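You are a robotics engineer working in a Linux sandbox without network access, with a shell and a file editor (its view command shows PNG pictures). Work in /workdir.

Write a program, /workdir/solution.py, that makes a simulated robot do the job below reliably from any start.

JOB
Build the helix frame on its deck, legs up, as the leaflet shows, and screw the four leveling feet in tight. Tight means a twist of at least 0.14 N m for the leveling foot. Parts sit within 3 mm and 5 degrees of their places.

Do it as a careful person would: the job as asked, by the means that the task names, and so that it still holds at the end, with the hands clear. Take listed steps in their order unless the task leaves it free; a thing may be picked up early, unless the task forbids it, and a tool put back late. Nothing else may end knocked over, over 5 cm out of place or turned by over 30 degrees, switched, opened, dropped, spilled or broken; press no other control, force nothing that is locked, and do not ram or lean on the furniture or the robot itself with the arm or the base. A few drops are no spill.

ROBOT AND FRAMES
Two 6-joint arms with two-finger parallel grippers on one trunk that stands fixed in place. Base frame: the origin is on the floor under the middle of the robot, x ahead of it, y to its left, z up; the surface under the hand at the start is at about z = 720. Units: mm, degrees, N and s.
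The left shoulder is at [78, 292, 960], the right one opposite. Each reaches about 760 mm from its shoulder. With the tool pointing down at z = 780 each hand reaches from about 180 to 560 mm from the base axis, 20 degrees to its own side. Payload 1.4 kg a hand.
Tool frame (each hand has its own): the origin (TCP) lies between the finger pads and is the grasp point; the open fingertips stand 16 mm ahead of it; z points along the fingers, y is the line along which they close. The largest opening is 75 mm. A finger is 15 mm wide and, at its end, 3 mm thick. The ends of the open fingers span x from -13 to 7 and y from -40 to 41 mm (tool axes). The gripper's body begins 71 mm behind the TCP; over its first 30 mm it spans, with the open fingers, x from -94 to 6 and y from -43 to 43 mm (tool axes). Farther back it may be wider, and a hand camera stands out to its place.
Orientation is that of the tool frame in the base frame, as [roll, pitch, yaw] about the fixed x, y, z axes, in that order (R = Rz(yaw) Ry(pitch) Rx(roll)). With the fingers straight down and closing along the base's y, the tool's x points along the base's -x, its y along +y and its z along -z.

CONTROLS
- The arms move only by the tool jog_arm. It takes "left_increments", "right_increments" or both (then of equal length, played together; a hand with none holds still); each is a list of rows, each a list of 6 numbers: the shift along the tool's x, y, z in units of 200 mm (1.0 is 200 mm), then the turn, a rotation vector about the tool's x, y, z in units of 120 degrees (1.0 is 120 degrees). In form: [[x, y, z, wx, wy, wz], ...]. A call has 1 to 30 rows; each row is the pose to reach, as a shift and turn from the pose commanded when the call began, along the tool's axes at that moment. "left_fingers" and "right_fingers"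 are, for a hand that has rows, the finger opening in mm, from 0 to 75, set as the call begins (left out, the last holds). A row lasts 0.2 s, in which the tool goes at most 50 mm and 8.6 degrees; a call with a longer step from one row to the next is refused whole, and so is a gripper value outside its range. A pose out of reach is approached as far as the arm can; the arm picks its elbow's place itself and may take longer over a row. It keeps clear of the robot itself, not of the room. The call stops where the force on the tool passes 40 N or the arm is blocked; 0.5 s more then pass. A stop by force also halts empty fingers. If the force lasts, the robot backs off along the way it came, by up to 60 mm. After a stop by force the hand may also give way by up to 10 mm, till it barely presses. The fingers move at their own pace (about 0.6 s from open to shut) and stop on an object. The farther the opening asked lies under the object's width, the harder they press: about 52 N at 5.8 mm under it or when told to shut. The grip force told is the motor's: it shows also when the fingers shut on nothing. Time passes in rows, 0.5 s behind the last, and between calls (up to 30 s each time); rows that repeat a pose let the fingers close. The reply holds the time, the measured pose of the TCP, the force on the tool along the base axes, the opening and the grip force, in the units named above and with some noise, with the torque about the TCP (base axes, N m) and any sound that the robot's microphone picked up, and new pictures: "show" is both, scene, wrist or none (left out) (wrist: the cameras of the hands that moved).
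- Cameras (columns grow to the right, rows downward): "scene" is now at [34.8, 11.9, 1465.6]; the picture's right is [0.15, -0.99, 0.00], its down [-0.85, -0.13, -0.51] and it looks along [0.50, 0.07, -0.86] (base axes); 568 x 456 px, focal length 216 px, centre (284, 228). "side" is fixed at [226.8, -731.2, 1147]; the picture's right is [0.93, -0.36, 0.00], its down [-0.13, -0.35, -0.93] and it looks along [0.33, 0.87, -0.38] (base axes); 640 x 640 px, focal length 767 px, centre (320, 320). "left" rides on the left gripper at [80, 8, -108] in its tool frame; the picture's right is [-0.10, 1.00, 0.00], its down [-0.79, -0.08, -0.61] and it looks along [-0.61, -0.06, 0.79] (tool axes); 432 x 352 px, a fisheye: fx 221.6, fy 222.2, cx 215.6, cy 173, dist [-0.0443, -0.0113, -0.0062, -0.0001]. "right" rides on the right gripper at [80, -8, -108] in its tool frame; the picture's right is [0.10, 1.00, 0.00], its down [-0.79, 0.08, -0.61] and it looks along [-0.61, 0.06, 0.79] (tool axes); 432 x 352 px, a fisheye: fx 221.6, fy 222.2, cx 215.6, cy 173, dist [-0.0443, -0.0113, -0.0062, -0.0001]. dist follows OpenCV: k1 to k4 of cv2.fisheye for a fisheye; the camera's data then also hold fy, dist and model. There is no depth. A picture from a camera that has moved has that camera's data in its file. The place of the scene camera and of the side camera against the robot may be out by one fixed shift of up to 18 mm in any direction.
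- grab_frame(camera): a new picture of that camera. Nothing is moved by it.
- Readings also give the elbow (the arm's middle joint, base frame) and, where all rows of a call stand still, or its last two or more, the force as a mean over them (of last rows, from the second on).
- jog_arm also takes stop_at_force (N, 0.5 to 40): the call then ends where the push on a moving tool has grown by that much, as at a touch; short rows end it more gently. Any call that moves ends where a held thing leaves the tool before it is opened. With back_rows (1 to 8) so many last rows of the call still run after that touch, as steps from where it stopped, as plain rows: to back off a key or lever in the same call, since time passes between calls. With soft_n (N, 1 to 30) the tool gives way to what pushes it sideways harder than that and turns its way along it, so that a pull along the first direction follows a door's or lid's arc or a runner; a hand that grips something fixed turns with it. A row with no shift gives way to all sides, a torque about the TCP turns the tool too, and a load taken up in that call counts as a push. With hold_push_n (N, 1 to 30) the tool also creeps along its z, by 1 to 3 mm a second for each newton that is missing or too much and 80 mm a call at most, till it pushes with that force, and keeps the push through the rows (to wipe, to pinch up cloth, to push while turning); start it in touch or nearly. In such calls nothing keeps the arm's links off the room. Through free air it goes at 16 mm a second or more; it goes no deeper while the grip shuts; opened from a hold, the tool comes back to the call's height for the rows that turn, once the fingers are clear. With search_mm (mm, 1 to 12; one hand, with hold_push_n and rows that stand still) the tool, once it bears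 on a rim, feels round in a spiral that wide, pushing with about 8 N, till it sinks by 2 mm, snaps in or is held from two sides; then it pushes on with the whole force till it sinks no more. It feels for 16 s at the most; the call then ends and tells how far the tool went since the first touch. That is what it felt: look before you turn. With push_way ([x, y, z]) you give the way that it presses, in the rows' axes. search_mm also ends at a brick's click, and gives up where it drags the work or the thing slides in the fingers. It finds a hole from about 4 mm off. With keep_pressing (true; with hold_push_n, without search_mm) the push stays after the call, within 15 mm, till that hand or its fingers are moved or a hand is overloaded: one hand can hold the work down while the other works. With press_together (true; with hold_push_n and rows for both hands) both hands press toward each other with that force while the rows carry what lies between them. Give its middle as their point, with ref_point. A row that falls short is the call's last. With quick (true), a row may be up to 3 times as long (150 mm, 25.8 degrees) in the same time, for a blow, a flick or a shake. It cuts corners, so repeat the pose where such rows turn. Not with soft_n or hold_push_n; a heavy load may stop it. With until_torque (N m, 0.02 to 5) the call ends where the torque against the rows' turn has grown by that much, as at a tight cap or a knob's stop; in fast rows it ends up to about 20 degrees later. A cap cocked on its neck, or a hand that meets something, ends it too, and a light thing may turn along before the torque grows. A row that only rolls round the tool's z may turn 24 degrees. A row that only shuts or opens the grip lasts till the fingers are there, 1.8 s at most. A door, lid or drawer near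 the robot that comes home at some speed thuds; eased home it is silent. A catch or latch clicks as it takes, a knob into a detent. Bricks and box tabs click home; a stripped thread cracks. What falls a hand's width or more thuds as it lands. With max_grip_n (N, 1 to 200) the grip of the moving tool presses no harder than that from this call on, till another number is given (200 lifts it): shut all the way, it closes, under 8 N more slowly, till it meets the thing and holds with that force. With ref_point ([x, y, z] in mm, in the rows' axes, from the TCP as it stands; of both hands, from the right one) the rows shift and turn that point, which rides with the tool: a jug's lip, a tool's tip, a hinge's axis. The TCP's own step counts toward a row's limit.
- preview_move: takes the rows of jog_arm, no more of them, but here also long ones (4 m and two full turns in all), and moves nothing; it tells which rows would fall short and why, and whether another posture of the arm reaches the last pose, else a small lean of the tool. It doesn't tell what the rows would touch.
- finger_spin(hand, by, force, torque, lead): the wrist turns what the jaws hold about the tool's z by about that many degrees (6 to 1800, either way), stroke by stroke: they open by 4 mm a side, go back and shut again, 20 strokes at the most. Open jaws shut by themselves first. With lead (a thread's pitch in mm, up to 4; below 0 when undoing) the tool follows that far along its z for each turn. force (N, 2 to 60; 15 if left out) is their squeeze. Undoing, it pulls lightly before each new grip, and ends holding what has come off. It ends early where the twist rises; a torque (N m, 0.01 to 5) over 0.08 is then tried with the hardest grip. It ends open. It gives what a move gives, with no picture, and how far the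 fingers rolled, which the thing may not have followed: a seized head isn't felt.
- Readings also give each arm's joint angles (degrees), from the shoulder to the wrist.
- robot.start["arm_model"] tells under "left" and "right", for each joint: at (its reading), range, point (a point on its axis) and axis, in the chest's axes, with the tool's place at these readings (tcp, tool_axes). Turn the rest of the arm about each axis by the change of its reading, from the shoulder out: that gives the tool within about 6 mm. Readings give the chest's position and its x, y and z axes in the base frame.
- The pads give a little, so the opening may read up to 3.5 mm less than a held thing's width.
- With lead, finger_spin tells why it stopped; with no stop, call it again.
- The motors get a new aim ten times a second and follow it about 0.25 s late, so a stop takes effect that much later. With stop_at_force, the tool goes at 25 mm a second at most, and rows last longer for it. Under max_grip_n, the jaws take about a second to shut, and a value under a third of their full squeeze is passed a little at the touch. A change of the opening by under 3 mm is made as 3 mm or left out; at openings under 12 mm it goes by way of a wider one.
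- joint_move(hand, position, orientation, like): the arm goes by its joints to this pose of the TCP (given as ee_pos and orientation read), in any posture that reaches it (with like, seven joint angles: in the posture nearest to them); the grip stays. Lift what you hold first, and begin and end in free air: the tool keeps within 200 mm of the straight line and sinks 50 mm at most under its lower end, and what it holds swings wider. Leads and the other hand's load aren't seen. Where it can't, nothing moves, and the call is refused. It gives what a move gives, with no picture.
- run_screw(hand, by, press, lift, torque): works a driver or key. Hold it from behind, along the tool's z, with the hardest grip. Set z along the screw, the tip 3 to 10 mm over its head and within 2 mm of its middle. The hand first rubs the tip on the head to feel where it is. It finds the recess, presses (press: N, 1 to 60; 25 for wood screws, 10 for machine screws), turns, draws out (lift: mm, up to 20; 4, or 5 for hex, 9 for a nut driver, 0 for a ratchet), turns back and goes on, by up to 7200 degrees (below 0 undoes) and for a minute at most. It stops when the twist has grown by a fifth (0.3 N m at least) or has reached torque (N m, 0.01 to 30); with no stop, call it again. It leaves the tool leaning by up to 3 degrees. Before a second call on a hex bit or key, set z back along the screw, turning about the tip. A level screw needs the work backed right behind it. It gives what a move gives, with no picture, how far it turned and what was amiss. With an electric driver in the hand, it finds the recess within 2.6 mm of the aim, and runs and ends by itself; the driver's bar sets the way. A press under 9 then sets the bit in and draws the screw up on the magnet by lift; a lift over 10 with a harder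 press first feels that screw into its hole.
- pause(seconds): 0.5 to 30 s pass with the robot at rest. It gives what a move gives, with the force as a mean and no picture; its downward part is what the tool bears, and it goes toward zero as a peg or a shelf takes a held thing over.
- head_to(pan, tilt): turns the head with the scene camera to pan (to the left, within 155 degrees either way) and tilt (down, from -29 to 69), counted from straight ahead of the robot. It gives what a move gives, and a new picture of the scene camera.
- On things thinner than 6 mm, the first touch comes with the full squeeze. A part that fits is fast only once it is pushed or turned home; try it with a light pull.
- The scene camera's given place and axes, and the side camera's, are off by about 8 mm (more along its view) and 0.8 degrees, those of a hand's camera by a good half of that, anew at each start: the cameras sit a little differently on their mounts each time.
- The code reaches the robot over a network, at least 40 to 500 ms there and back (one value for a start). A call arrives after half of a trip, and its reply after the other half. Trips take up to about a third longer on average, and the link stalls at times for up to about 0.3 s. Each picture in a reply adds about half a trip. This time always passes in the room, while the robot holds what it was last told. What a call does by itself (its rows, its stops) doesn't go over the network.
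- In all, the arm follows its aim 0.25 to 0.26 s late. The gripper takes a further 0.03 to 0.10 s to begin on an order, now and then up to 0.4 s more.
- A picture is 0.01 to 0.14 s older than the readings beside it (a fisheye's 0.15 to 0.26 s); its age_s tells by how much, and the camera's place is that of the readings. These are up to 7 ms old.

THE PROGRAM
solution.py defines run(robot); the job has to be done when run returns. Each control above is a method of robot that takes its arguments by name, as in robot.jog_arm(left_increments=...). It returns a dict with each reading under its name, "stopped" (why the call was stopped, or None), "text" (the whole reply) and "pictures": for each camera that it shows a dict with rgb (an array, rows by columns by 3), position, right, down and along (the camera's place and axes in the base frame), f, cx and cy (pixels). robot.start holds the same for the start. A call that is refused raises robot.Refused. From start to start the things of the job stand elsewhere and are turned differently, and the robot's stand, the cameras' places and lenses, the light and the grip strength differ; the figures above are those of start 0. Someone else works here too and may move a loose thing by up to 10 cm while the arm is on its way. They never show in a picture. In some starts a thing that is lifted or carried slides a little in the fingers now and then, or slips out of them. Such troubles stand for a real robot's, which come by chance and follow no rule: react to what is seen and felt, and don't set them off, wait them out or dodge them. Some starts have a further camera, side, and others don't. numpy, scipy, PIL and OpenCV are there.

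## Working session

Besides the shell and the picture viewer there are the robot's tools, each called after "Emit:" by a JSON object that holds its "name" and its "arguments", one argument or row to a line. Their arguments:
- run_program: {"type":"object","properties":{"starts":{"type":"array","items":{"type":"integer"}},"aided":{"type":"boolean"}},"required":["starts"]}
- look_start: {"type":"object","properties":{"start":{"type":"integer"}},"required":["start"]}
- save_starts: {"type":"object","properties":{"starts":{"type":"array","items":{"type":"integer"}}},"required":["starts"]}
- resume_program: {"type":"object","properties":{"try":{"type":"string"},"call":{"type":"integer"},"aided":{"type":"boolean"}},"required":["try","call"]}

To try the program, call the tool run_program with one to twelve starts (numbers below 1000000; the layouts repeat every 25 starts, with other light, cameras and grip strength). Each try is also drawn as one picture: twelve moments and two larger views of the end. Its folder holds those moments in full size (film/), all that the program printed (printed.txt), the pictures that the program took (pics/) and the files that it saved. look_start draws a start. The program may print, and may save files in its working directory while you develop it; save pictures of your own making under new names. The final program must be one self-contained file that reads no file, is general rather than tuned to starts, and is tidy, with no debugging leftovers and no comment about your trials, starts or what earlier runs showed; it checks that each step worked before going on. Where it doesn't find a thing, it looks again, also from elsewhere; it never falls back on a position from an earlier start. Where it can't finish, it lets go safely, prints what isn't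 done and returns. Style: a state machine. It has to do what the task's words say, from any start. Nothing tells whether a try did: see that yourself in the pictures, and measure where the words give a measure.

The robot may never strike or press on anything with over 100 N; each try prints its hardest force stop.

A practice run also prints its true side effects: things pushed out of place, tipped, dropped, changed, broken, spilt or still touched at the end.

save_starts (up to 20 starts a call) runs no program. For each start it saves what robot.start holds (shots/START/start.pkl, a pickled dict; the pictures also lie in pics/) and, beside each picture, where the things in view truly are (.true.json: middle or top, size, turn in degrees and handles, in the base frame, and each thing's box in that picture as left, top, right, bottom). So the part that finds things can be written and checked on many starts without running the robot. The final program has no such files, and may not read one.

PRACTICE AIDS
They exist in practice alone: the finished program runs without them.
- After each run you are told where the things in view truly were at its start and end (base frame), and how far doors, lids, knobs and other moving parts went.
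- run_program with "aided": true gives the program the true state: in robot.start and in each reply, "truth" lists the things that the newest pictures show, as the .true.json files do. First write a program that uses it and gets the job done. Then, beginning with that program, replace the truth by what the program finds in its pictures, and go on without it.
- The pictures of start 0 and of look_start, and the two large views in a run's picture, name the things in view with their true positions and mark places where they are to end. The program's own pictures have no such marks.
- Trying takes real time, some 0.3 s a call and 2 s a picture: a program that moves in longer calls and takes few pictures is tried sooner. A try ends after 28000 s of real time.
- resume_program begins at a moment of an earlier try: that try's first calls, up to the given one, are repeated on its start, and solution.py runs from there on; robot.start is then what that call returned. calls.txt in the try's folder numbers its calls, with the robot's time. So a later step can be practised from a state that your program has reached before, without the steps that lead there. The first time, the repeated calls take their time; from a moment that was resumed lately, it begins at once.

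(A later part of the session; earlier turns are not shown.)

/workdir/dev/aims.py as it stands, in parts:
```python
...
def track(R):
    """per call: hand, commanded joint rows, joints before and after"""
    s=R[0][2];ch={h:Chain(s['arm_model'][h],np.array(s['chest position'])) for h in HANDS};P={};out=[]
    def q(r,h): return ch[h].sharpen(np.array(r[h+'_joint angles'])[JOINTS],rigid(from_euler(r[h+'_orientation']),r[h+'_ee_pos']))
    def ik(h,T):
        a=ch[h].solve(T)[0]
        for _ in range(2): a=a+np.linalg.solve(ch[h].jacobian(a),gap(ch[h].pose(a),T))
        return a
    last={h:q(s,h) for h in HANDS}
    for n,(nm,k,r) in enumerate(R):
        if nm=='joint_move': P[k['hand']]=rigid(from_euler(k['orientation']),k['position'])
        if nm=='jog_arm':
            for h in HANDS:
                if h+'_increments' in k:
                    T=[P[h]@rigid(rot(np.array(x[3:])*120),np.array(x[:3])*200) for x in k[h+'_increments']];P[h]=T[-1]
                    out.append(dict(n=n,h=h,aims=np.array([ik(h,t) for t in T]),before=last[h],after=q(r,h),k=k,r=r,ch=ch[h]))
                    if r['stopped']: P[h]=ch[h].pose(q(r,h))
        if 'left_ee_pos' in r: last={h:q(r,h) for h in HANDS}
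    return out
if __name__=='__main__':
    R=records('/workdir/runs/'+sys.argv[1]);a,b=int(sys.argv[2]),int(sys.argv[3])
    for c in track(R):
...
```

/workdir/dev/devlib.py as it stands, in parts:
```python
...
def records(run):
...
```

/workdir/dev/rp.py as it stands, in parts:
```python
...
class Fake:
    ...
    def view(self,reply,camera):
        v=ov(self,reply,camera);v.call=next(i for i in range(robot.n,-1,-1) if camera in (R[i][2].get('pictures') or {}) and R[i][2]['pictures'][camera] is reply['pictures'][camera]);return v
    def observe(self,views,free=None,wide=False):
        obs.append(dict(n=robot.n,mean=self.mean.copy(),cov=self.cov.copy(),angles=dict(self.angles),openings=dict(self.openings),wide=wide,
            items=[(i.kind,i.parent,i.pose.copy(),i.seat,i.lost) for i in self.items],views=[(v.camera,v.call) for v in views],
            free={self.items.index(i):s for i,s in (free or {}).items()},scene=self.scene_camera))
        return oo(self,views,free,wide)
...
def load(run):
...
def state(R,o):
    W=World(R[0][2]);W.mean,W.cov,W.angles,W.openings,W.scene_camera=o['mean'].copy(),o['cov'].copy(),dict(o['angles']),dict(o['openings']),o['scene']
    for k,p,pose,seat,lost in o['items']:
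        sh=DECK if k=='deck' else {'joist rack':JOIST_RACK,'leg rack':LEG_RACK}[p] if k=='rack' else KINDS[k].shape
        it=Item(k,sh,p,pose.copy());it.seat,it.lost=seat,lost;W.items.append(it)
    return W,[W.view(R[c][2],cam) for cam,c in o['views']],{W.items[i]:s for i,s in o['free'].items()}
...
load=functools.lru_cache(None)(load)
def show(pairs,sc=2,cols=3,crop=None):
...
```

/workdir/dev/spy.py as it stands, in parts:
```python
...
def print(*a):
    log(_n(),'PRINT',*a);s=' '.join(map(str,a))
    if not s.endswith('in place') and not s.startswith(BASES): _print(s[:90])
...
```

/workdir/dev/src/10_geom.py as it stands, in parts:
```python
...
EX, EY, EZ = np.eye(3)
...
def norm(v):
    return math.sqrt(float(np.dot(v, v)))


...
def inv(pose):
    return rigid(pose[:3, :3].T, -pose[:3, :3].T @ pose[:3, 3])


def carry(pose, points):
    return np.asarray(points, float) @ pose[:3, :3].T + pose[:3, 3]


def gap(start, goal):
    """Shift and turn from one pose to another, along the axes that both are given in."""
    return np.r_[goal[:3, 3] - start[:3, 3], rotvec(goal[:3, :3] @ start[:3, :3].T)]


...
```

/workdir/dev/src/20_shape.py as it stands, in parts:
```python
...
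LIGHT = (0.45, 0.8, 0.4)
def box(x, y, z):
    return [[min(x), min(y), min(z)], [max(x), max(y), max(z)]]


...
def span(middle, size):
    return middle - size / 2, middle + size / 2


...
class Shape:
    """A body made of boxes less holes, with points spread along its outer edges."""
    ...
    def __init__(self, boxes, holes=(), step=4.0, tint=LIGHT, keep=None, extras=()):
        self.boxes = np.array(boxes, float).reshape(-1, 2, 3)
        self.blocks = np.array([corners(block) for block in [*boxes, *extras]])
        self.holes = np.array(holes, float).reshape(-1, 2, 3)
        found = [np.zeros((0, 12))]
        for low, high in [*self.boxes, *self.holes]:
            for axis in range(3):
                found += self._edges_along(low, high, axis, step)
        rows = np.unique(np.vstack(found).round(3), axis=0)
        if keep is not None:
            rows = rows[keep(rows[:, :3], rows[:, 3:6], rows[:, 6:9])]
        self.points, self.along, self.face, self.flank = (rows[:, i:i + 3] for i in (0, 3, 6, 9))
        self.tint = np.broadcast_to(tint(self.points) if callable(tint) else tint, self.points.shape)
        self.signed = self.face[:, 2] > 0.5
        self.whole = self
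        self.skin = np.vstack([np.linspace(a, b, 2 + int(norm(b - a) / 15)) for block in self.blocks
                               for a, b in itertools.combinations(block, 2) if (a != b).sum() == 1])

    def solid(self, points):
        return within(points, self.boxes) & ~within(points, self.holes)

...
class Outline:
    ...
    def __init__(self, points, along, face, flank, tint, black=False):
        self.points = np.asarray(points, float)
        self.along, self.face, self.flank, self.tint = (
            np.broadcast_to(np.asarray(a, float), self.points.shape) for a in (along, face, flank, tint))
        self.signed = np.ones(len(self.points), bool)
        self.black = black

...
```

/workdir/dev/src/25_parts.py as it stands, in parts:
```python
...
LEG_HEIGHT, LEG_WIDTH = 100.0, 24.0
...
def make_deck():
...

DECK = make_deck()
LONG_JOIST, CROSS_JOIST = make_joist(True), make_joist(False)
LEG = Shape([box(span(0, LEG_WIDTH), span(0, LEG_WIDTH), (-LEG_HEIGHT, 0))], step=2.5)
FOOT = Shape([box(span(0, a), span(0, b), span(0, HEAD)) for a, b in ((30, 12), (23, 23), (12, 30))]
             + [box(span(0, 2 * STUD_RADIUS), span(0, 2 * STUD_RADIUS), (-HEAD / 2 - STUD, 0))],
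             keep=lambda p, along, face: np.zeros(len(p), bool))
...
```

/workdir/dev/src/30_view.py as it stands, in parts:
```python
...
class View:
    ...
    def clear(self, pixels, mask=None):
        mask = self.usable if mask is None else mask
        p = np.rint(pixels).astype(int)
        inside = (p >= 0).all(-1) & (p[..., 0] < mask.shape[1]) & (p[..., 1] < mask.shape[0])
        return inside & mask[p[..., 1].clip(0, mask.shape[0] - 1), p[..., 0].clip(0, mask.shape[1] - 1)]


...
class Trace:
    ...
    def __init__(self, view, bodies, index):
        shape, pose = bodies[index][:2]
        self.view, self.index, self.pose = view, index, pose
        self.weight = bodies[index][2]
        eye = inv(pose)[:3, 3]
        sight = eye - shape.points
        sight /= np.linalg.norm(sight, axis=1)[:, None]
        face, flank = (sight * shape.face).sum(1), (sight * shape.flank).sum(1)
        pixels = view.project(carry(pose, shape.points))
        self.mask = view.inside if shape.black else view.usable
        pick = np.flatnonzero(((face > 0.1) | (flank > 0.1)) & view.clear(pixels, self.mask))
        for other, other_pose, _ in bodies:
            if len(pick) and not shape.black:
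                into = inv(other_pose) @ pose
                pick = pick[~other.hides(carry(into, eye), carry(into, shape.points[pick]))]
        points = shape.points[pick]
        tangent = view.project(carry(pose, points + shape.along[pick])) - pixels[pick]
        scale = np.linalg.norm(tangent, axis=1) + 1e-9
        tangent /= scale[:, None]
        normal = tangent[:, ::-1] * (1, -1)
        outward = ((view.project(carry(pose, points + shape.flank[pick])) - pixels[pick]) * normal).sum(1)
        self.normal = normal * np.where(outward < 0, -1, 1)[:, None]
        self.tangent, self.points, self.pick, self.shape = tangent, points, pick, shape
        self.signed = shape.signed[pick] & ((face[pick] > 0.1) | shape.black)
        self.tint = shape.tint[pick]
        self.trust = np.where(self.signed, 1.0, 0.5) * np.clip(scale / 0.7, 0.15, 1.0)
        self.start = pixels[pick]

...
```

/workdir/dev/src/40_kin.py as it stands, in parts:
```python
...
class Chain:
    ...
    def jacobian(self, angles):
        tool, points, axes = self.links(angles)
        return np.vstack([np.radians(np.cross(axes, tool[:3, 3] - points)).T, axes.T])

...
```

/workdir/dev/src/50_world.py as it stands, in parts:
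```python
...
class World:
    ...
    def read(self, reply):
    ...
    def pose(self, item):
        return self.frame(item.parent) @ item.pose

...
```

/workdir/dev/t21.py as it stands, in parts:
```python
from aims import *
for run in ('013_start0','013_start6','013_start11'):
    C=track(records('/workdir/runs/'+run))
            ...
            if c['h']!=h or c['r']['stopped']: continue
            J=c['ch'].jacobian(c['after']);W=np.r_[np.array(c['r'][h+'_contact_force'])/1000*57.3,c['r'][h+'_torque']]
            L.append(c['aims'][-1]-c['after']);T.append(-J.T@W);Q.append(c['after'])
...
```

View /tmp/a.png

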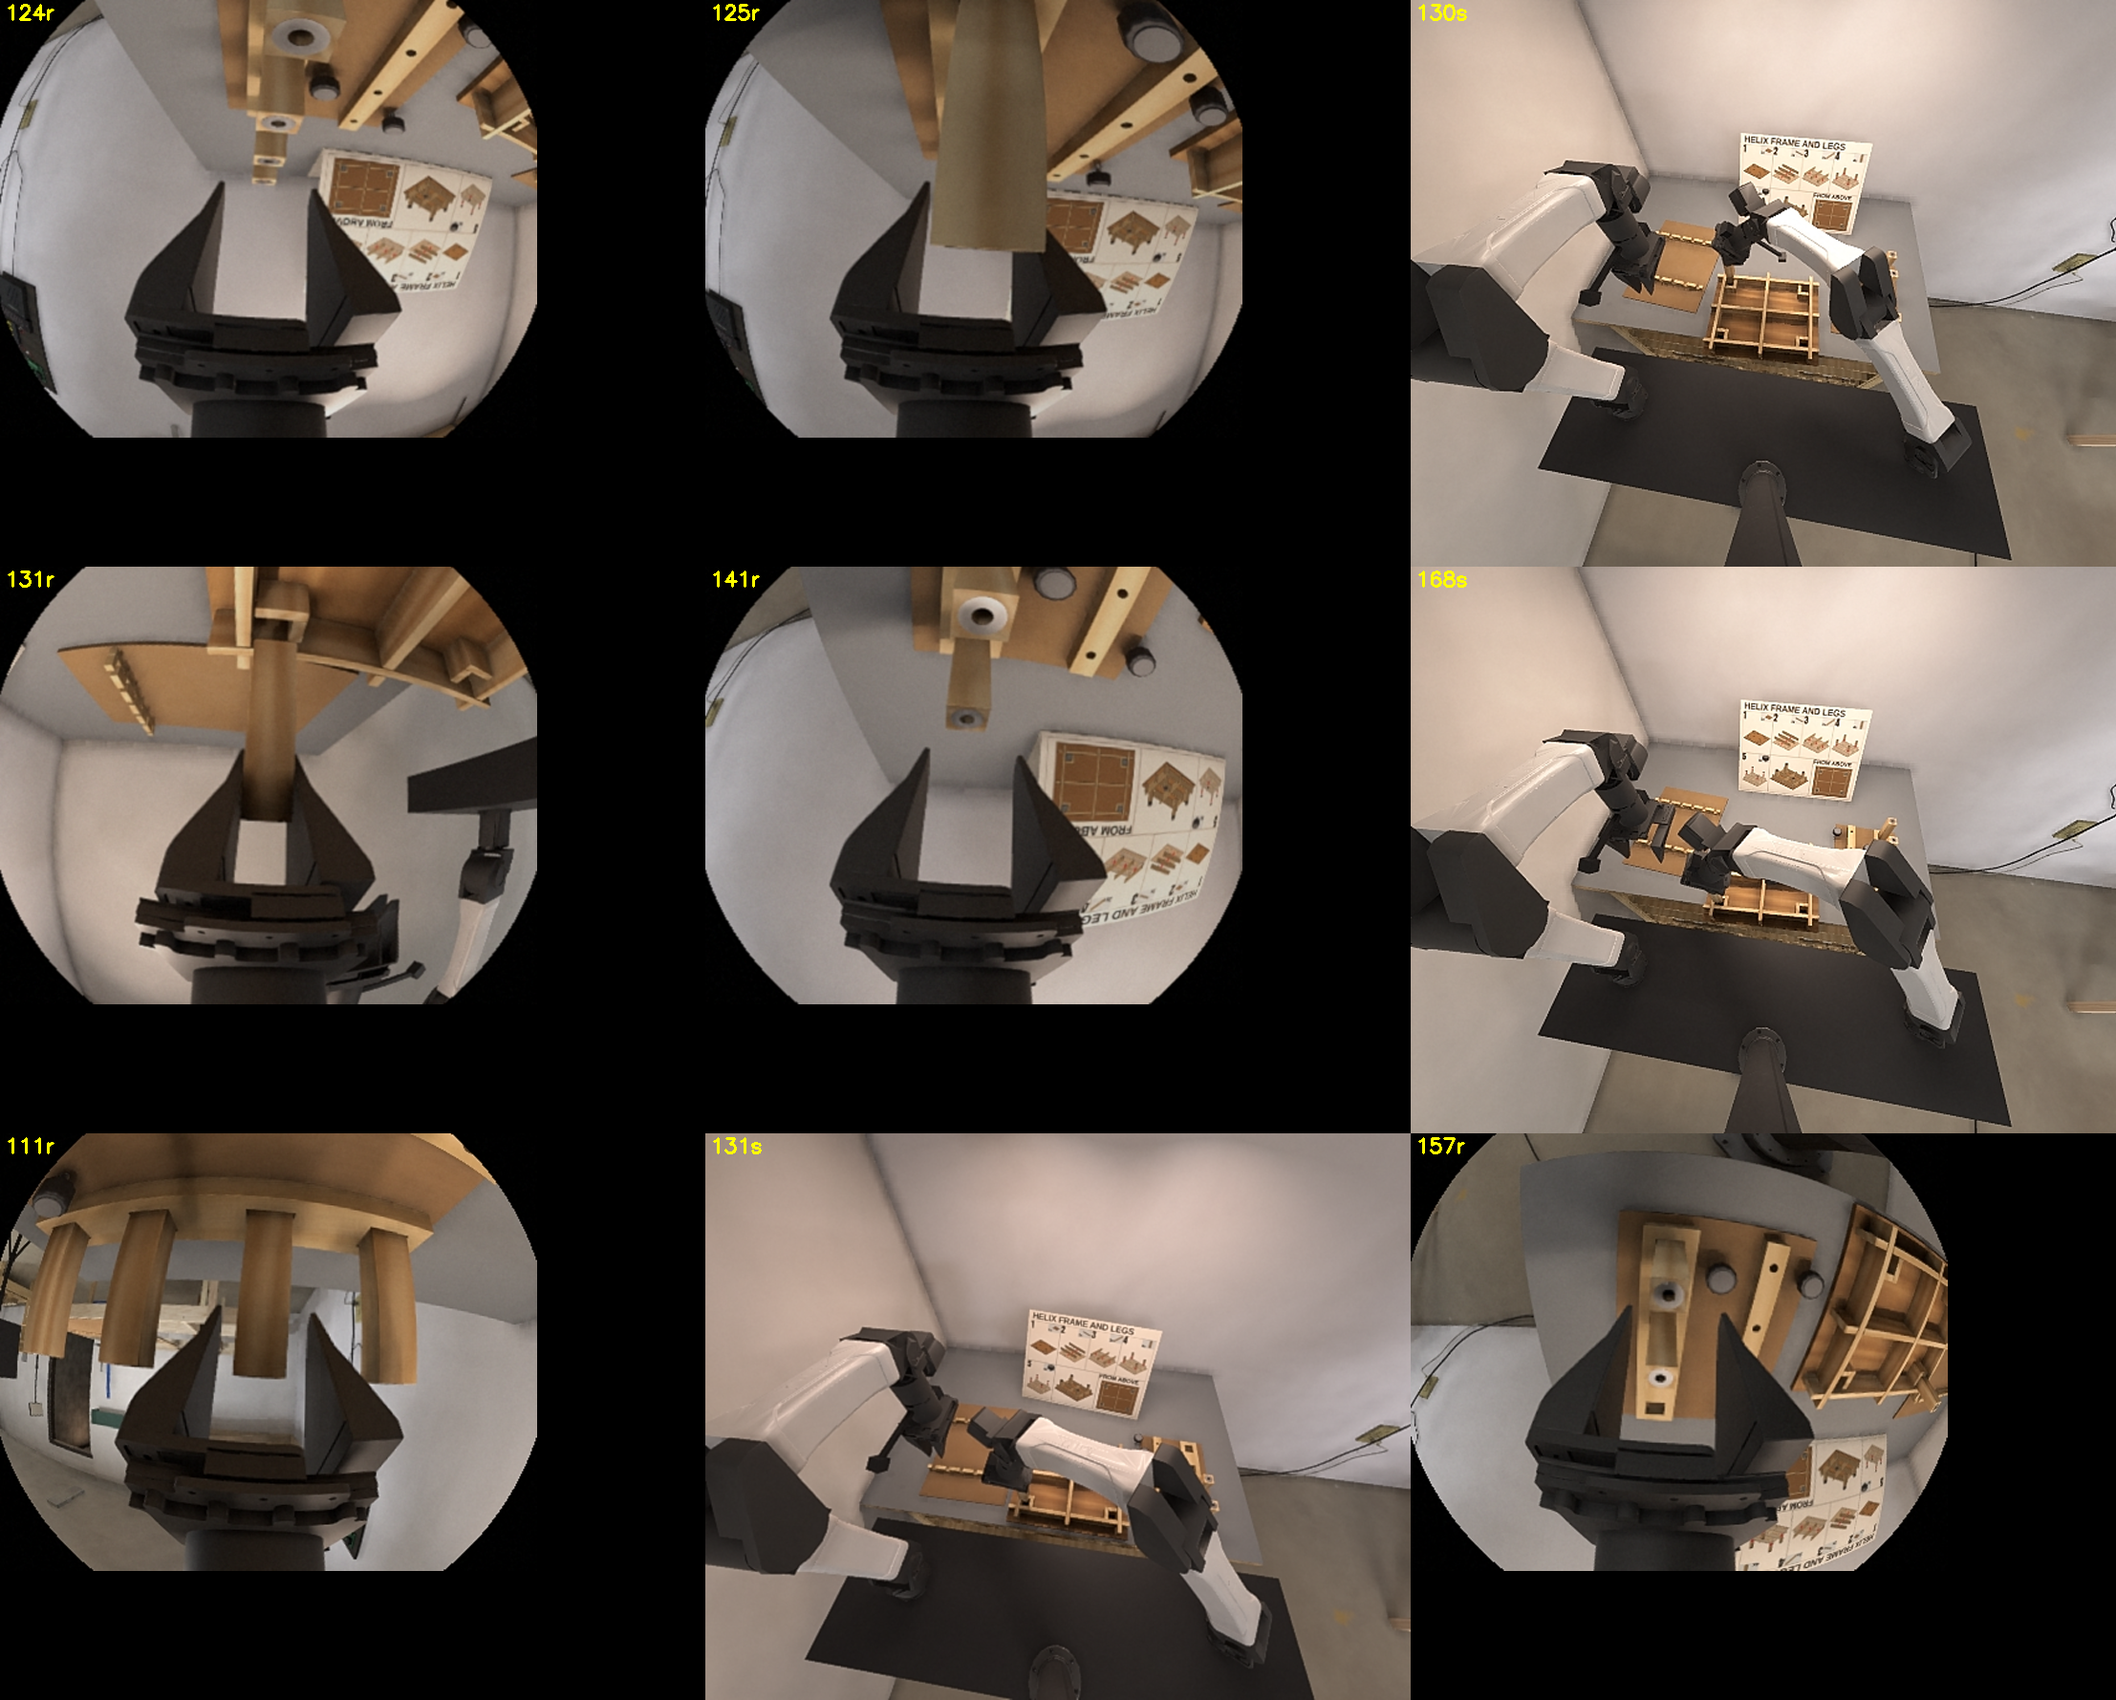

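```bash
cd /workdir/dev; python3 - <<'E'
import re
p='src/20_shape.py';s=open(p).read()
s=s.replace('''    def solid(self, points):''','''    def add_ring(self, radius, tint):
        """Adds the rim of a round mark in the middle of the level z = 0."""
        angles = np.arange(0, 2 * math.pi, 1.6 / radius)
        outward = np.c_[np.cos(angles), np.sin(angles), 0 * angles]
        ring = dict(points=radius * outward, along=np.cross(EZ, outward), face=EZ, flank=outward, tint=tint)
        for name, rows in ring.items():
            setattr(self, name, np.vstack([getattr(self, name), np.broadcast_to(rows, outward.shape)]))
        self.signed = np.r_[self.signed, angles >= 0]

    def solid(self, points):''')
open(p,'w').write(s)
p='src/25_parts.py';s=open(p).read()
s=s.replace('''DECK = make_deck()
''','''def make_leg():
    """A leg with the origin in the middle of its top, where a grey insert with a dark hole sits."""
    leg = Shape([box(span(0, LEG_WIDTH), span(0, LEG_WIDTH), (-LEG_HEIGHT, 0))], step=2.5)
    leg.signed[:] = False
    leg.add_ring(INSERT_R, (-0.6, 0, 0.8))
    leg.add_ring(HOLE_R, np.negative(LIGHT))
    return leg


INSERT_R, HOLE_R = 10.0, 4.25
DECK, LEG = make_deck(), make_leg()
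''').replace('''LEG = Shape([box(span(0, LEG_WIDTH), span(0, LEG_WIDTH), (-LEG_HEIGHT, 0))], step=2.5)
FOOT''','FOOT')
open(p,'w').write(s)
p='src/30_view.py';s=open(p).read()
s=s.replace('''        pick = np.flatnonzero(((face > 0.1) | (flank > 0.1)) & view.clear(pixels, self.mask))''','''        pick = np.flatnonzero(((face > 0.1) | (flank > 0.1) & ~shape.flat) & view.clear(pixels, self.mask))''')
open(p,'w').write(s)
p='src/20_shape.py';s=open(p).read()
s=s.replace('''        self.signed = self.face[:, 2] > 0.5
''','''        self.signed, self.flat = self.face[:, 2] > 0.5, np.zeros(len(rows), bool)
''').replace('''        self.signed = np.r_[self.signed, angles >= 0]
''','''        self.signed, self.flat = np.r_[self.signed, angles >= 0], np.r_[self.flat, angles >= 0]
''').replace('''        self.signed = np.ones(len(self.points), bool)
''','''        self.signed, self.flat = np.ones(len(self.points), bool), False
''').replace("self.flat = np.ones(len(self.points), bool), False","self.flat = np.ones(len(self.points), bool), np.zeros(len(self.points), bool)")
open(p,'w').write(s)
E
cat > t22.py <<'E'
from rp import *
for run in sys.argv[1:]:
    R,O=load(run)
    for o in O:
        if any(o['items'][i][0]=='leg' for i in o['free']):
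            W,V,F=state(R,o);it=list(F)[0];b=it.pose;fit=W.observe(V,F,o['wide'])
            t=[t for v,t in fit.traces if v==0 and t.shape is LEG and np.allclose(carry(V[0].pose@t.pose,(0,0,0)),W.pose(it)[:3,3],atol=12)]
            txt=''
            if t:
                t=t[0];r=np.linalg.norm(t.points[:,:2],axis=1);fl=LEG.flat[t.pick];sc=V[0].focal[0]/norm(t.pose[:3,3])
                for nm,m in (('ring',fl&(r>7)),('hole',fl&(r<7)),('edge',~fl)):
                    if m.any(): txt+=f' {nm} {t.good[m].sum()}/{m.sum()} {np.median(t.residual[m])/sc:.2f}'
            print(o['n'],it.parent,'%.2f/%d'%(fit.share[it],fit.amount[it]),gap(np.eye(4),inv(b)@it.pose).round(1),txt)
E
python3 t22.py 013_start0 013_start6
```

```text
124 leg rack 0.52/12 [-0.1 -0.1 -0.   0.  -0.  -0.1]  ring 0/7 -1.04 edge 25/34 -0.00
125 leg rack 0.10/0 [0. 0. 0. 0. 0. 0.]  edge 1/10 -0.78
130 right 0.77/32 [ 0.5 -0.   0.9 -0.  -0.4  0. ]  edge 51/68 -0.07
131 right 0.68/23 [ 0.1 -0.   0.  -0.  -0.1  0. ]  edge 46/68 0.00
140 deck 0.67/66 [ 0.4 -0.5  0.5 -0.1 -0.1  0.1]  ring 24/40 -0.36 hole 16/17 -0.05 edge 55/93 -0.05
141 leg rack 0.77/78 [ 0.5 -0.2  0.  -0.1  0.3 -0.2]  ring 18/40 -0.64 hole 17/17 -0.06 edge 87/90 -0.02
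152 leg rack 0.69/71 [ 0.6 -0.1  0.  -0.2  0.1 -0. ]  ring 13/40 -0.76 hole 17/17 -0.24 edge 84/94 -0.01
110 leg rack 0.63/69 [-0.3 -0.5  0.   0.2 -0.2  0. ]  ring 7/40 -0.89 hole 17/17 -0.03 edge 92/108 -0.01
111 leg rack 0.82/32 [-0.1 -0.  -0.  -0.1  0.2  0. ]  edge 64/78 0.00
116 right 0.47/8 [ 0.   1.2  0.6  0.7 -0.  -0. ]  edge 16/34 -0.41
117 right 0.74/21 [ 0.   0.1 -0.   0.1 -0.  -0. ]  edge 43/58 -0.08
124 deck 0.83/19 [ 0.   0.  -0.  -0.   0.4 -0. ]  edge 39/47 0.05
125 leg rack 0.70/71 [ 0.   0.2 -0.   0.1  0.1  0.2]  ring 17/40 -0.68 hole 17/17 -0.17 edge 92/108 -0.02
126 leg rack 0.81/89 [ 0.7 -0.1  0.  -0.2  0.2  0.1]  ring 24/40 -0.30 hole 17/17 -0.02 edge 98/108 0.03
131 right 0.74/57 [ 2.4  0.  -0.4  0.   0.  -0. ]  ring 17/23 -0.07 hole 15/17 -0.11 edge 51/76 0.11
132 right 0.71/53 [ 0.6  0.   1.7  0.   0.8 -0. ]  ring 12/22 -0.32 hole 11/17 -0.16 edge 62/75 0.02
```

```bash
cd /workdir/dev; for r in 9.3 9.0; do sed -i "s/^INSERT_R, HOLE_R = .*/INSERT_R, HOLE_R = $r, 4.15/" src/25_parts.py; python3 t22.py 013_start0 013_start6 | grep ring; echo; done
```

```text
124 leg rack 0.70/14 [-0.2 -0.1 -0.   0.  -0.  -0. ]  ring 3/5 -0.47 edge 25/34 0.03
140 deck 0.80/76 [ 0.4 -0.5  0.5 -0.1 -0.3  0.1]  ring 34/37 -0.02 hole 17/17 -0.03 edge 55/93 -0.04
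141 leg rack 0.91/90 [ 0.4 -0.3  0.  -0.1  0.1 -0.3]  ring 30/37 -0.05 hole 17/17 0.02 edge 87/90 -0.04
152 leg rack 0.90/90 [ 0.4 -0.1 -0.  -0.1  0.   0. ]  ring 32/37 -0.18 hole 17/17 -0.09 edge 84/93 -0.03
110 leg rack 0.79/84 [-0.2 -0.4  0.   0.  -0.2  0.1]  ring 23/37 -0.43 hole 17/17 0.00 edge 91/108 -0.00
125 leg rack 0.94/92 [-0.1  0.2 -0.   0.1  0.1  0.1]  ring 37/37 -0.04 hole 17/17 -0.11 edge 94/108 -0.01
126 leg rack 0.93/100 [ 0.6 -0.2  0.1 -0.1 -0.1  0. ]  ring 33/37 0.15 hole 17/17 0.06 edge 101/108 0.02
131 right 0.70/53 [ 1.3  0.   0.3  0.  -0.4 -0. ]  ring 12/23 0.12 hole 15/17 -0.08 edge 53/75 0.02
132 right 0.73/54 [ 0.7  0.   1.7  0.   0.6 -0. ]  ring 16/22 0.01 hole 13/17 -0.09 edge 53/75 0.06

124 leg rack 0.79/16 [-0.1 -0.1 -0.   0.  -0.  -0.1]  ring 5/5 -0.30 edge 25/34 0.04
140 deck 0.80/76 [ 0.4 -0.6  0.5 -0.1 -0.3  0. ]  ring 34/36 0.13 hole 17/17 -0.01 edge 55/93 -0.02
141 leg rack 0.94/92 [ 0.3 -0.3  0.  -0.   0.  -0.3]  ring 32/36 0.13 hole 17/17 0.02 edge 87/90 -0.03
152 leg rack 0.90/89 [ 0.4 -0.2 -0.  -0.1 -0.1 -0. ]  ring 32/36 0.11 hole 17/17 -0.09 edge 83/94 -0.03
110 leg rack 0.85/89 [-0.2 -0.3  0.   0.  -0.2  0.1]  ring 28/36 -0.26 hole 17/17 0.00 edge 91/108 -0.01
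125 leg rack 0.94/91 [-0.2  0.2 -0.   0.1 -0.   0.2]  ring 36/36 0.26 hole 17/17 -0.12 edge 94/108 -0.01
126 leg rack 0.86/91 [ 0.6 -0.1  0.1 -0.1 -0.   0. ]  ring 25/36 0.38 hole 17/17 0.06 edge 100/108 0.02
131 right 0.62/48 [ 0.2 -0.   0.9  0.   0.9 -0. ]  ring 6/24 0.35 hole 15/17 -0.04 edge 55/75 0.04
132 right 0.68/52 [ 0.6  0.   1.7  0.   0.5 -0. ]  ring 16/24 0.19 hole 11/17 -0.08 edge 53/75 0.06
```

```bash
cd /workdir/dev; sed -i "s/^INSERT_R, HOLE_R = .*/INSERT_R, HOLE_R = 9.2, 4.15/" src/25_parts.py; python3 -c "
from rp import *
show([('013_start6',[126,131,132,117]),('013_start0',[130,140])],3,3,620)" && echo ok
```

```text
ok
```

View /tmp/a.png

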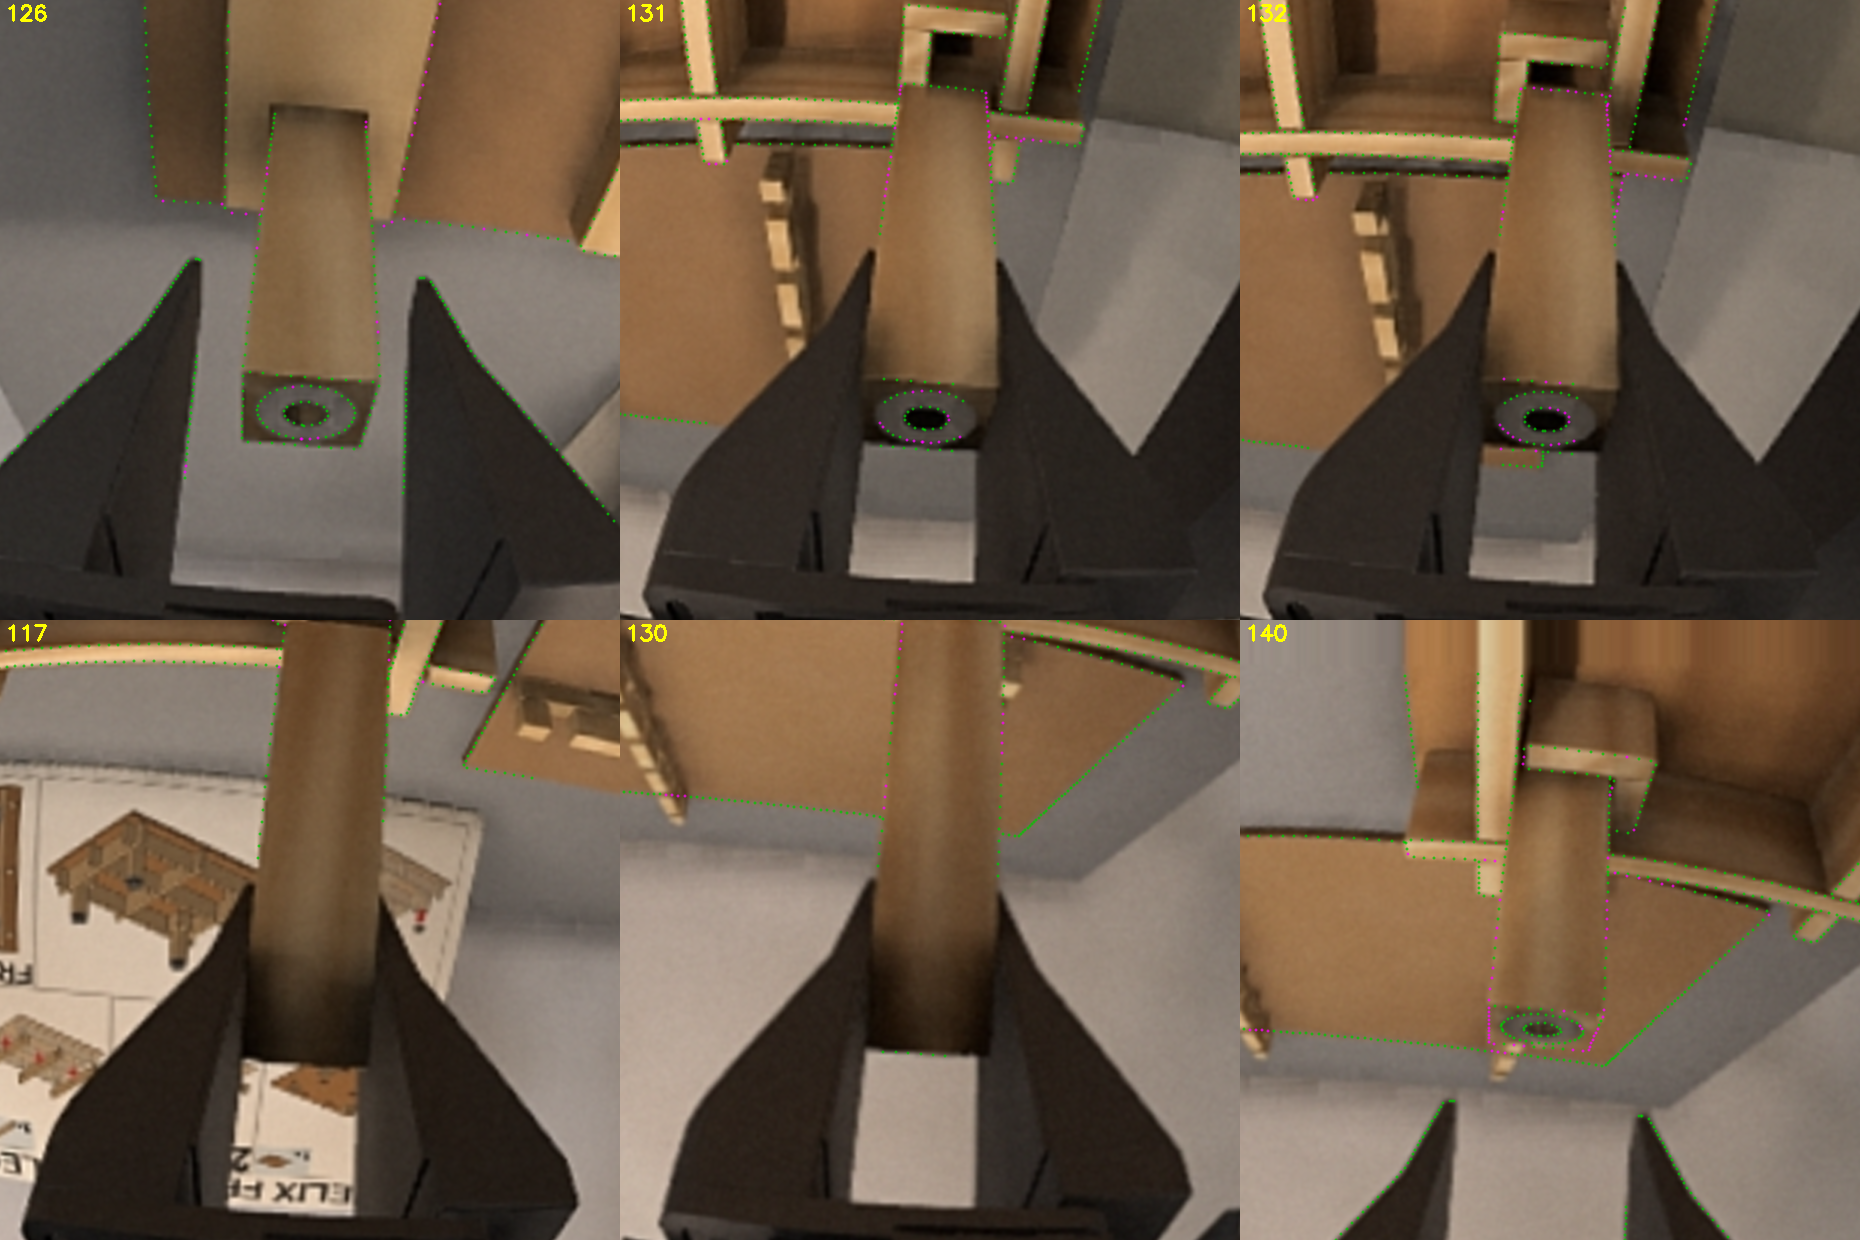

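```bash
cd /workdir/dev; awk '/== take.*foot/{f=1} f' ../runs/013_start6/log.txt | grep -v "fit_foot 4\|PRINT \(deck\|joist rack\|leg rack\)" | cut -c1-170 | sed -n '1,150p'
```

```text
322 == take t=869 foot right seat 3 stop 3 passed False score 15.3 grasp [0.0 0.0 -1.0 -0.4 -1.4 11.0]
323 look r  ok 0.91/443 inn [-0.2 0.5 -0.1 0.3 0.2 -0.3]
    fit_foot 1 1.38 [-0.0 -0.0 1.0 325.1 -293.9 744.8]
    fit_foot 3 1.33 [-0.0 0.0 1.0 325.2 -294.6 744.9]
323   foot moved [0.7 0.1 0.1 -1.3 -1.2 -0.0] T est-true [-1.7 0.1 -0.1] z739 tilt 0/2
324 look r  ok 0.85/351 inn [-0.0 -0.4 -0.1 0.2 0.2 -0.0]
325   clasp True 28.3 err [0.8 -0.3 -0.5 -0.0 0.0 0.1]
326 == bring t=886 
327 look r  ok 0.89/868 inn [-1.5 -0.2 -4.0 -0.1 0.3 0.1] | leg 0.75/41 d[-0.1 -0.1 0.0 0.2 0.2 -0.0] T est-true [1.7 -0.4 0.1] z779 tilt 0/0
    fit_foot 1 1.00 [-0.0 0.0 1.0 268.0 125.9 883.2]
327   foot moved [1.1 -0.9 -1.3 -0.7 -0.3 -0.0] T est-true [2.1 -0.7 -1.8] z879 tilt 0/1
327 == seat t=890 
328 look r  ok 0.90/818 inn [-0.5 0.7 -2.4 0.1 0.2 0.1] | leg 0.62/28 d[-0.1 -0.2 0.0 0.1 0.1 0.1] T est-true [1.8 -0.6 0.1] z779 tilt 0/0
    fit_foot 1 1.04 [0.0 0.0 1.0 263.8 127.5 857.3]
328   foot moved [0.2 0.2 -0.1 -0.1 -0.0 0.0] T est-true [1.7 -1.2 -2.7] z854 tilt 1/0
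328   misfit [-0.8 2.2 16.5] F [-2.3 -3.6 -1.1]
329   misfit [-0.4 0.9 -1.4] F [-1.2 -4.3 -2.2]
331 look r  ok 0.91/774 inn [-0.3 -1.9 -1.1 -0.1 0.1 -0.1]
331   misfit [-0.3 -1.7 -2.8] F [-1.5 -3.4 2.0]
331 == let_go t=900 
334 look r  ok 0.90/907 inn [-0.2 0.0 -1.7 0.2 0.1 -0.0]
    fit_foot 1 1.40 [-0.0 -0.0 1.0 264.8 128.4 840.5]
334   foot moved [-0.5 0.0 -0.3 0.1 -0.0 0.0] T est-true [1.4 -0.5 -0.5] z835 tilt 0/0
334   misfit [0.1 0.5 -0.3] F 
334 == screw t=906 
  stroke left 0 75.0 -160.0
336 look l  ok 0.91/952 inn [0.1 0.8 -0.3 -0.2 -0.1 0.0] | leg 0.52/12 d[0.4 1.3 -0.0 0.1 -0.1 -0.2] T est-true [0.4 -0.1 0.1] z779 tilt 0/0
338 look l  ok 0.89/871 inn [-0.0 -0.0 -0.8 -0.1 -0.1 -0.0] | leg 0.57/20 d[0.2 0.2 0.0 0.0 -0.0 0.1] T est-true [0.2 0.1 0.1] z779 tilt 0/0
340   torque 0.01 lag6 -0.4 F [0.0 -0.8 1.5] 28.1
341   torque 0.05 lag6 -0.4 F [1.3 -2.1 -0.6] 28.1
343 look l  ok 0.89/866 inn [-0.0 0.7 -0.8 -0.2 -0.1 0.0] | leg 0.47/17 d[-0.2 0.0 0.0 -0.1 0.1 -0.1] T est-true [0.3 0.9 0.1] z779 tilt 0/0
345   torque 0.07 lag6 -0.6 F [-1.9 1.5 0.1] 28.3
346   torque 0.05 lag6 -0.5 F [-1.1 -0.4 -0.1] 28.3
348 look l  ok 0.88/861 inn [-0.1 0.4 -0.6 -0.1 -0.1 0.0] | leg 0.46/17 d[-0.2 0.0 -0.0 -0.1 0.1 -0.1] T est-true [-0.7 0.6 0.1] z779 tilt 0/0
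350   torque 0.06 lag6 -0.6 F [-0.1 0.6 0.6] 28.3
351   torque 0.05 lag6 -0.7 F [1.1 -1.8 -0.1] 28.3
353 look l  ok 0.89/864 inn [-0.3 0.4 -0.7 -0.2 -0.1 -0.1] | leg 0.54/19 d[-0.1 0.0 0.0 -0.1 0.1 -0.1] T est-true [-0.7 0.5 0.1] z779 tilt 0/0
355   torque 0.06 lag6 -0.8 F [0.0 2.3 0.4] 28.3
356   torque 0.09 lag6 -0.6 F [0.4 -1.1 0.0] 28.3
358 look l  ok 0.89/863 inn [-0.1 0.5 -0.7 -0.2 -0.1 -0.1] | leg 0.54/20 d[-0.1 0.0 -0.0 -0.0 0.0 -0.1] T est-true [-0.7 0.4 0.1] z779 tilt 0/0
360   torque 0.06 lag6 -0.6 F [-1.7 2.2 -0.8] 28.3
361   torque 0.06 lag6 -0.6 F [0.6 -1.3 -0.2] 28.3
363 look l  ok 0.89/866 inn [-0.1 0.5 -0.6 -0.1 -0.1 -0.0] | leg 0.63/22 d[-0.1 -0.0 -0.0 0.0 -0.0 -0.1] T est-true [-0.7 0.3 0.1] z779 tilt 0/0
365   torque 0.05 lag6 -0.7 F [0.4 -0.1 0.2] 28.3
366   torque 0.07 lag6 -0.6 F [1.9 -1.3 0.4] 28.3
368 look l  ok 0.88/854 inn [-0.2 0.5 -0.4 -0.1 -0.0 -0.0] | leg 0.50/18 d[-0.1 0.0 0.0 0.0 0.0 -0.1] T est-true [0.3 0.2 0.1] z779 tilt 0/0
370   torque 0.12 lag6 -1.0 F [0.5 1.9 1.1] 26.9
371   ! jog_arm stopped in row 6 (left hand): the held thing left the tool; the commanded pose is now the measured one ['stopped in row 6 (left hand): the held thing left
371   torque 0.03 lag6 0.0 F [-0.2 1.0 -0.2] 0.8
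373 look l  ok 0.86/832 inn [0.4 0.3 -0.9 -0.2 -0.0 -0.1] | leg 0.51/19 d[0.1 -0.0 0.0 0.0 -0.0 0.1] T est-true [0.3 -0.7 0.1] z779 tilt 0/0
376   ! jog_arm stopped in row 9 (left hand): the held thing left the tool; the commanded pose is now the measured one ['stopped in row 9 (left hand): the held thing left
376   torque 0.01 lag6 0.0 F [-1.0 -0.2 0.2] 0.0
377   torque 0.03 lag6 -0.7 F [-0.8 1.8 2.0] 0.0
379 look l  ok 0.85/892 inn [-5.0 8.5 0.5 -0.0 0.1 2.7] | leg 0.65/30 d[0.0 -0.3 0.0 0.1 -0.0 -0.0] T est-true [-0.3 -1.7 0.1] z779 tilt 1/0
382   torque 0.37 lag6 -2.4 F [1.1 0.5 2.7] 28.3
384 look l  ok 0.87/971 inn [-2.4 3.3 -0.1 0.0 -0.1 0.7] | leg 0.51/17 d[0.6 -0.1 0.0 -0.0 -0.1 -0.1] T est-true [-0.1 -1.1 0.1] z779 tilt 0/0
387   torque 0.04 lag6 -0.4 F [0.4 -1.1 0.5] 27.7
388   torque 0.21 lag6 -1.3 F [-0.6 0.5 0.5] 27.7
389   torque 0.38 lag6 -2.5 F [-1.9 1.3 -0.1] 27.7
390   torque 0.59 lag6 -3.5 F [-1.4 1.0 0.4] 27.7
392 look l  ok 0.81/264 inn [-0.8 0.6 0.1 -0.1 -0.1 -0.0]
    fit_foot 1 0.00 
392   misfit [0.0 0.0 -5.0] F 
392 PRINT foot 4 is in place
392 == choose t=1068 
392 == take t=1068 foot right seat 0 stop 0 passed False score 16.3 grasp [0.0 0.0 -1.0 -0.8 -1.3 11.0]
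395 look r  ok 0.91/337 inn [-1.5 -0.3 0.5 -0.0 0.2 -0.1]
    fit_foot 1 1.35 [0.0 -0.0 1.0 478.8 -205.2 744.8]
    fit_foot 3 1.33 [0.0 0.0 1.0 479.1 -205.2 744.8]
395   foot moved [0.0 -0.1 -0.0 -1.3 1.4 -0.0] T est-true [-2.8 -3.6 -0.2] z739 tilt 0/1
396 look r  ok 0.79/239 inn [-0.9 -0.0 -0.3 -0.0 0.0 -0.0]
399 PRINT the fingers missed the foot
399 == choose t=1088 
399 == take t=1088 foot right seat 0 stop 0 passed False score 16.3 grasp [0.0 0.0 -1.0 -0.8 -1.3 11.0]
400 look r  ok 0.95/310 inn [-1.0 -0.1 -0.1 -0.0 0.2 -0.0]
    fit_foot 1 1.28 [0.0 -0.0 1.0 478.8 -204.8 744.8]
    fit_foot 3 1.30 [0.0 -0.0 1.0 479.0 -205.0 744.8]
400   foot moved [-0.1 0.2 -0.0 1.2 0.1 -0.0] T est-true [-2.9 -3.3 -0.2] z739 tilt 0/1
401 look r  ok 0.80/235 inn [0.4 0.2 -0.1 -0.1 0.0 0.1]
404 PRINT the fingers missed the foot
404 == choose t=1102 
404 == take t=1102 foot right seat 0 stop 0 passed False score 16.3 grasp [0.0 0.0 -1.0 -0.8 -1.3 11.0]
405 look r  ok 0.90/247 inn [-0.8 -0.1 0.3 -0.0 0.2 -0.1]
    fit_foot 1 1.29 [0.0 0.0 1.0 479.0 -204.9 744.7]
    fit_foot 3 1.30 [0.0 -0.0 1.0 478.8 -205.4 744.8]
405   foot moved [-0.2 -0.5 -0.0 0.0 -0.1 -0.0] T est-true [-3.1 -3.7 -0.2] z739 tilt 0/1
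406 look r  ok 0.82/233 inn [-0.9 0.0 -0.3 -0.1 0.1 -0.0]
409 PRINT the fingers missed the foot
409 == choose t=1117 
409 == take t=1117 foot right seat 0 stop 0 passed False score 16.3 grasp [0.0 0.0 -1.0 -0.8 -1.3 11.0]
410 look r  ok 0.94/230 inn [-0.8 -0.2 0.2 -0.0 0.2 -0.0]
    fit_foot 1 1.31 [0.0 -0.0 1.0 478.8 -205.0 744.8]
    fit_foot 3 1.30 [0.0 0.0 1.0 478.9 -205.1 744.8]
410   foot moved [0.1 0.3 0.0 -1.0 0.2 0.0] T est-true [-3.0 -3.5 -0.2] z739 tilt 0/1
411 look r  ok 0.77/221 inn [0.3 0.3 -0.3 -0.1 0.0 0.0]
414 PRINT the fingers missed the foot
414 == choose t=1131 
414 == take t=1131 foot right seat 0 stop 0 passed False score 16.3 grasp [0.0 0.0 -1.0 -0.8 -1.3 11.0]
415 look r  ok 0.93/295 inn [-0.7 -0.4 -0.3 -0.1 0.1 0.0]
    fit_foot 1 1.16 [-0.6 0.4 0.7 473.4 -202.5 741.6]
    fit_foot 3 0.94 [-0.0 -0.0 1.0 479.0 -205.2 744.8]
415   foot moved [0.0 -0.1 -0.0 0.7 -1.0 0.0] T est-true [-1.9 -3.6 1.8] z737 tilt 48/0
416 look r  ok 0.81/229 inn [-0.9 0.0 -0.1 -0.1 0.1 -0.1]
419 PRINT the fingers missed the foot
419 == choose t=1146 
419 == take t=1146 foot right seat 0 stop 0 passed False score 16.3 grasp [0.0 0.0 -1.0 -0.8 -1.3 11.0]
420 look r  ok 0.96/301 inn [-0.4 -0.3 0.1 -0.1 0.2 -0.0]
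    fit_foot 1 1.17 [-0.6 0.4 0.7 474.6 -203.5 741.8]
    fit_foot 3 0.85 [-0.6 0.4 0.7 474.5 -202.7 741.5]
420   foot moved [-4.4 2.4 -3.3 -26.5 -39.9 -0.2] T est-true [-3.6 -3.5 0.5] z737 tilt 48/48
420 == choose t=1148 
420 == take t=1148 foot right seat 0 stop 0 passed False score 12.7 grasp [-0.4 0.4 -0.9 3.0 -3.0 10.3]
421 look r  ok 0.88/468 inn [1.8 -1.7 0.5 0.0 0.2 0.4]
    fit_foot 1 1.36 [-0.6 0.5 0.7 474.2 -201.8 741.6]
    fit_foot 3 1.18 [-0.6 0.4 0.7 474.8 -202.7 741.2]
421   foot moved [0.2 -0.0 -0.3 -1.6 -0.4 -1.2] T est-true [-1.5 -2.6 0.3] z737 tilt 48/49
422 look r  ok 0.69/301 inn [-2.2 -0.0 -0.9 -0.1 -0.1 0.1]
424   clasp True 28.1 err [2.1 -2.3 -2.7 -0.4 0.2 -0.2]
425 == bring t=1168 
426 look r  ok 0.96/556 inn [0.1 0.6 -0.4 -0.2 -0.0 -0.1] | leg 0.00/0 d[0.0 0.0 0.0 0.0 0.0 0.0] T est-true [-0.1 -0.7 0.1] z779 tilt 0/0
    fit_foot 1 1.17 [0.0 -0.1 1.0 440.8 -113.1 882.1]
426   foot moved [0.3 -0.5 -0.5 1.7 1.0 0.0] T est-true [-0.9 0.4 0.1] z876 tilt 3/3
426 == seat t=1175 
427 look r  ok 0.97/383 inn [0.2 0.6 0.1 0.1 0.1 -0.1] | leg 0.00/0 d[0.0 0.0 0.0 0.0 0.0 0.0] T est-true [-0.1 -0.7 0.1] z779 tilt 0/0
    fit_foot 1 1.11 [0.0 0.0 1.0 440.3 -113.9 856.5]
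427   foot moved [-0.1 0.1 -0.0 0.0 -0.0 -0.0] T est-true [-1.4 0.3 0.5] z850 tilt 6/0
427   misfit [-0.9 -0.8 15.8] F [1.0 1.3 0.7]
428   misfit [-2.1 -4.0 7.0] F [-0.1 -0.6 1.1]
429   misfit [-3.2 -3.1 7.0] F [-2.0 -2.2 1.6]
430   misfit [-0.6 -5.8 7.4] F [-2.0 -2.8 1.7]
431 look r  ok 0.94/415 inn [1.1 -0.3 -0.0 -0.2 0.0 0.2]
431   misfit [0.4 -6.7 7.3] F [-2.0 -2.8 1.7]
432 PRINT the foot didn't go home
432 == bring t=1199 
434 look r  UNSOUND 0.00/0 inn [0.0 0.0 0.0 0.0 0.0 0.0] | leg 0.00/0 d[0.0 0.0 0.0 0.0 0.0 0.0] T est-true [-1.1 0.3 0.1] z779 tilt 0/0
    fit_foot 1 1.16 [-0.0 0.0 1.0 440.9 -113.1 890.1]
434   foot moved [0.0 0.2 1.0 -0.5 0.2 -0.0] T est-true [-0.2 -1.5 -0.9] z885 tilt 6/1
434 PRINT the deck is not where it was
434 == survey t=1207 
436 look s  ok 0.90/849 inn [0.1 0.2 0.0 0.0 0.0 -0.0]
437 look l  ok 0.94/537 inn [-1.4 0.3 0.6 -0.0 -0.1 0.2]
438 look l  ok 0.93/178 inn [-0.1 0.0 -0.1 -0.0 0.0 0.0]
440 look r  ok 0.95/683 inn [1.0 0.6 0.1 0.1 0.3 0.1]
440 == find_feet t=1224 
441   ! jog_arm None ['heard: thud']
441 look r  ok 0.97/431 inn [0.2 -0.0 0.3 0.0 0.0 0.1]
442 look r  ok 0.99/381 inn [0.2 -0.5 1.0 -0.2 0.1 0.2]
443 look r  ok 0.96/663 inn [-0.1 0.8 1.2 -0.3 -0.2 0.2]
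444 look r  ok 0.96/1072 inn [-0.3 0.6 -0.3 -0.1 0.0 -0.3]
444 == choose t=1232 
```

```bash
cd /workdir/dev; cat > t23.py <<'E'
from aims import *
X=[];Y=[]
for run in ('013_start0','013_start6','013_start11','014_start11','014_start6'):
    R=records('/workdir/runs/'+run)
    if not any(n=='joint_move' for n,_,_ in R): continue
    try: T=track(R)
    except KeyError: continue
    for c in T:
        if c['r']['stopped']: continue
        h=c['h'];J=c['ch'].jacobian(c['after']);J=np.vstack([J[:3]*57.296/1000,J[3:]])
        Y.append(-J.T@np.r_[c['r'][h+'_contact_force'],c['r'][h+'_torque']]);X.append(c['aims'][-1]-c['after'])
X=np.array(X);Y=np.array(Y);print(len(X))
import matplotlib;matplotlib.use('Agg');import matplotlib.pyplot as plt
f,a=plt.subplots(2,3,figsize=(13,7))
for j in range(6): a.flat[j].plot(X[:,j],Y[:,j],'.',ms=3);a.flat[j].grid();a.flat[j].set_title(f'J{j+1}')
plt.tight_layout();plt.savefig('/tmp/a.png',dpi=80)
E
python3 t23.py && echo ok
```

```text
933Traceback (most recent call last):
  File "/workdir/dev/t23.py", line 13, in <module>
    import matplotlib;matplotlib.use('Agg');import matplotlib.pyplot as plt
    ^^^^^^^^^^^^^^^^^
ModuleNotFoundError: No module named 'matplotlib'
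```

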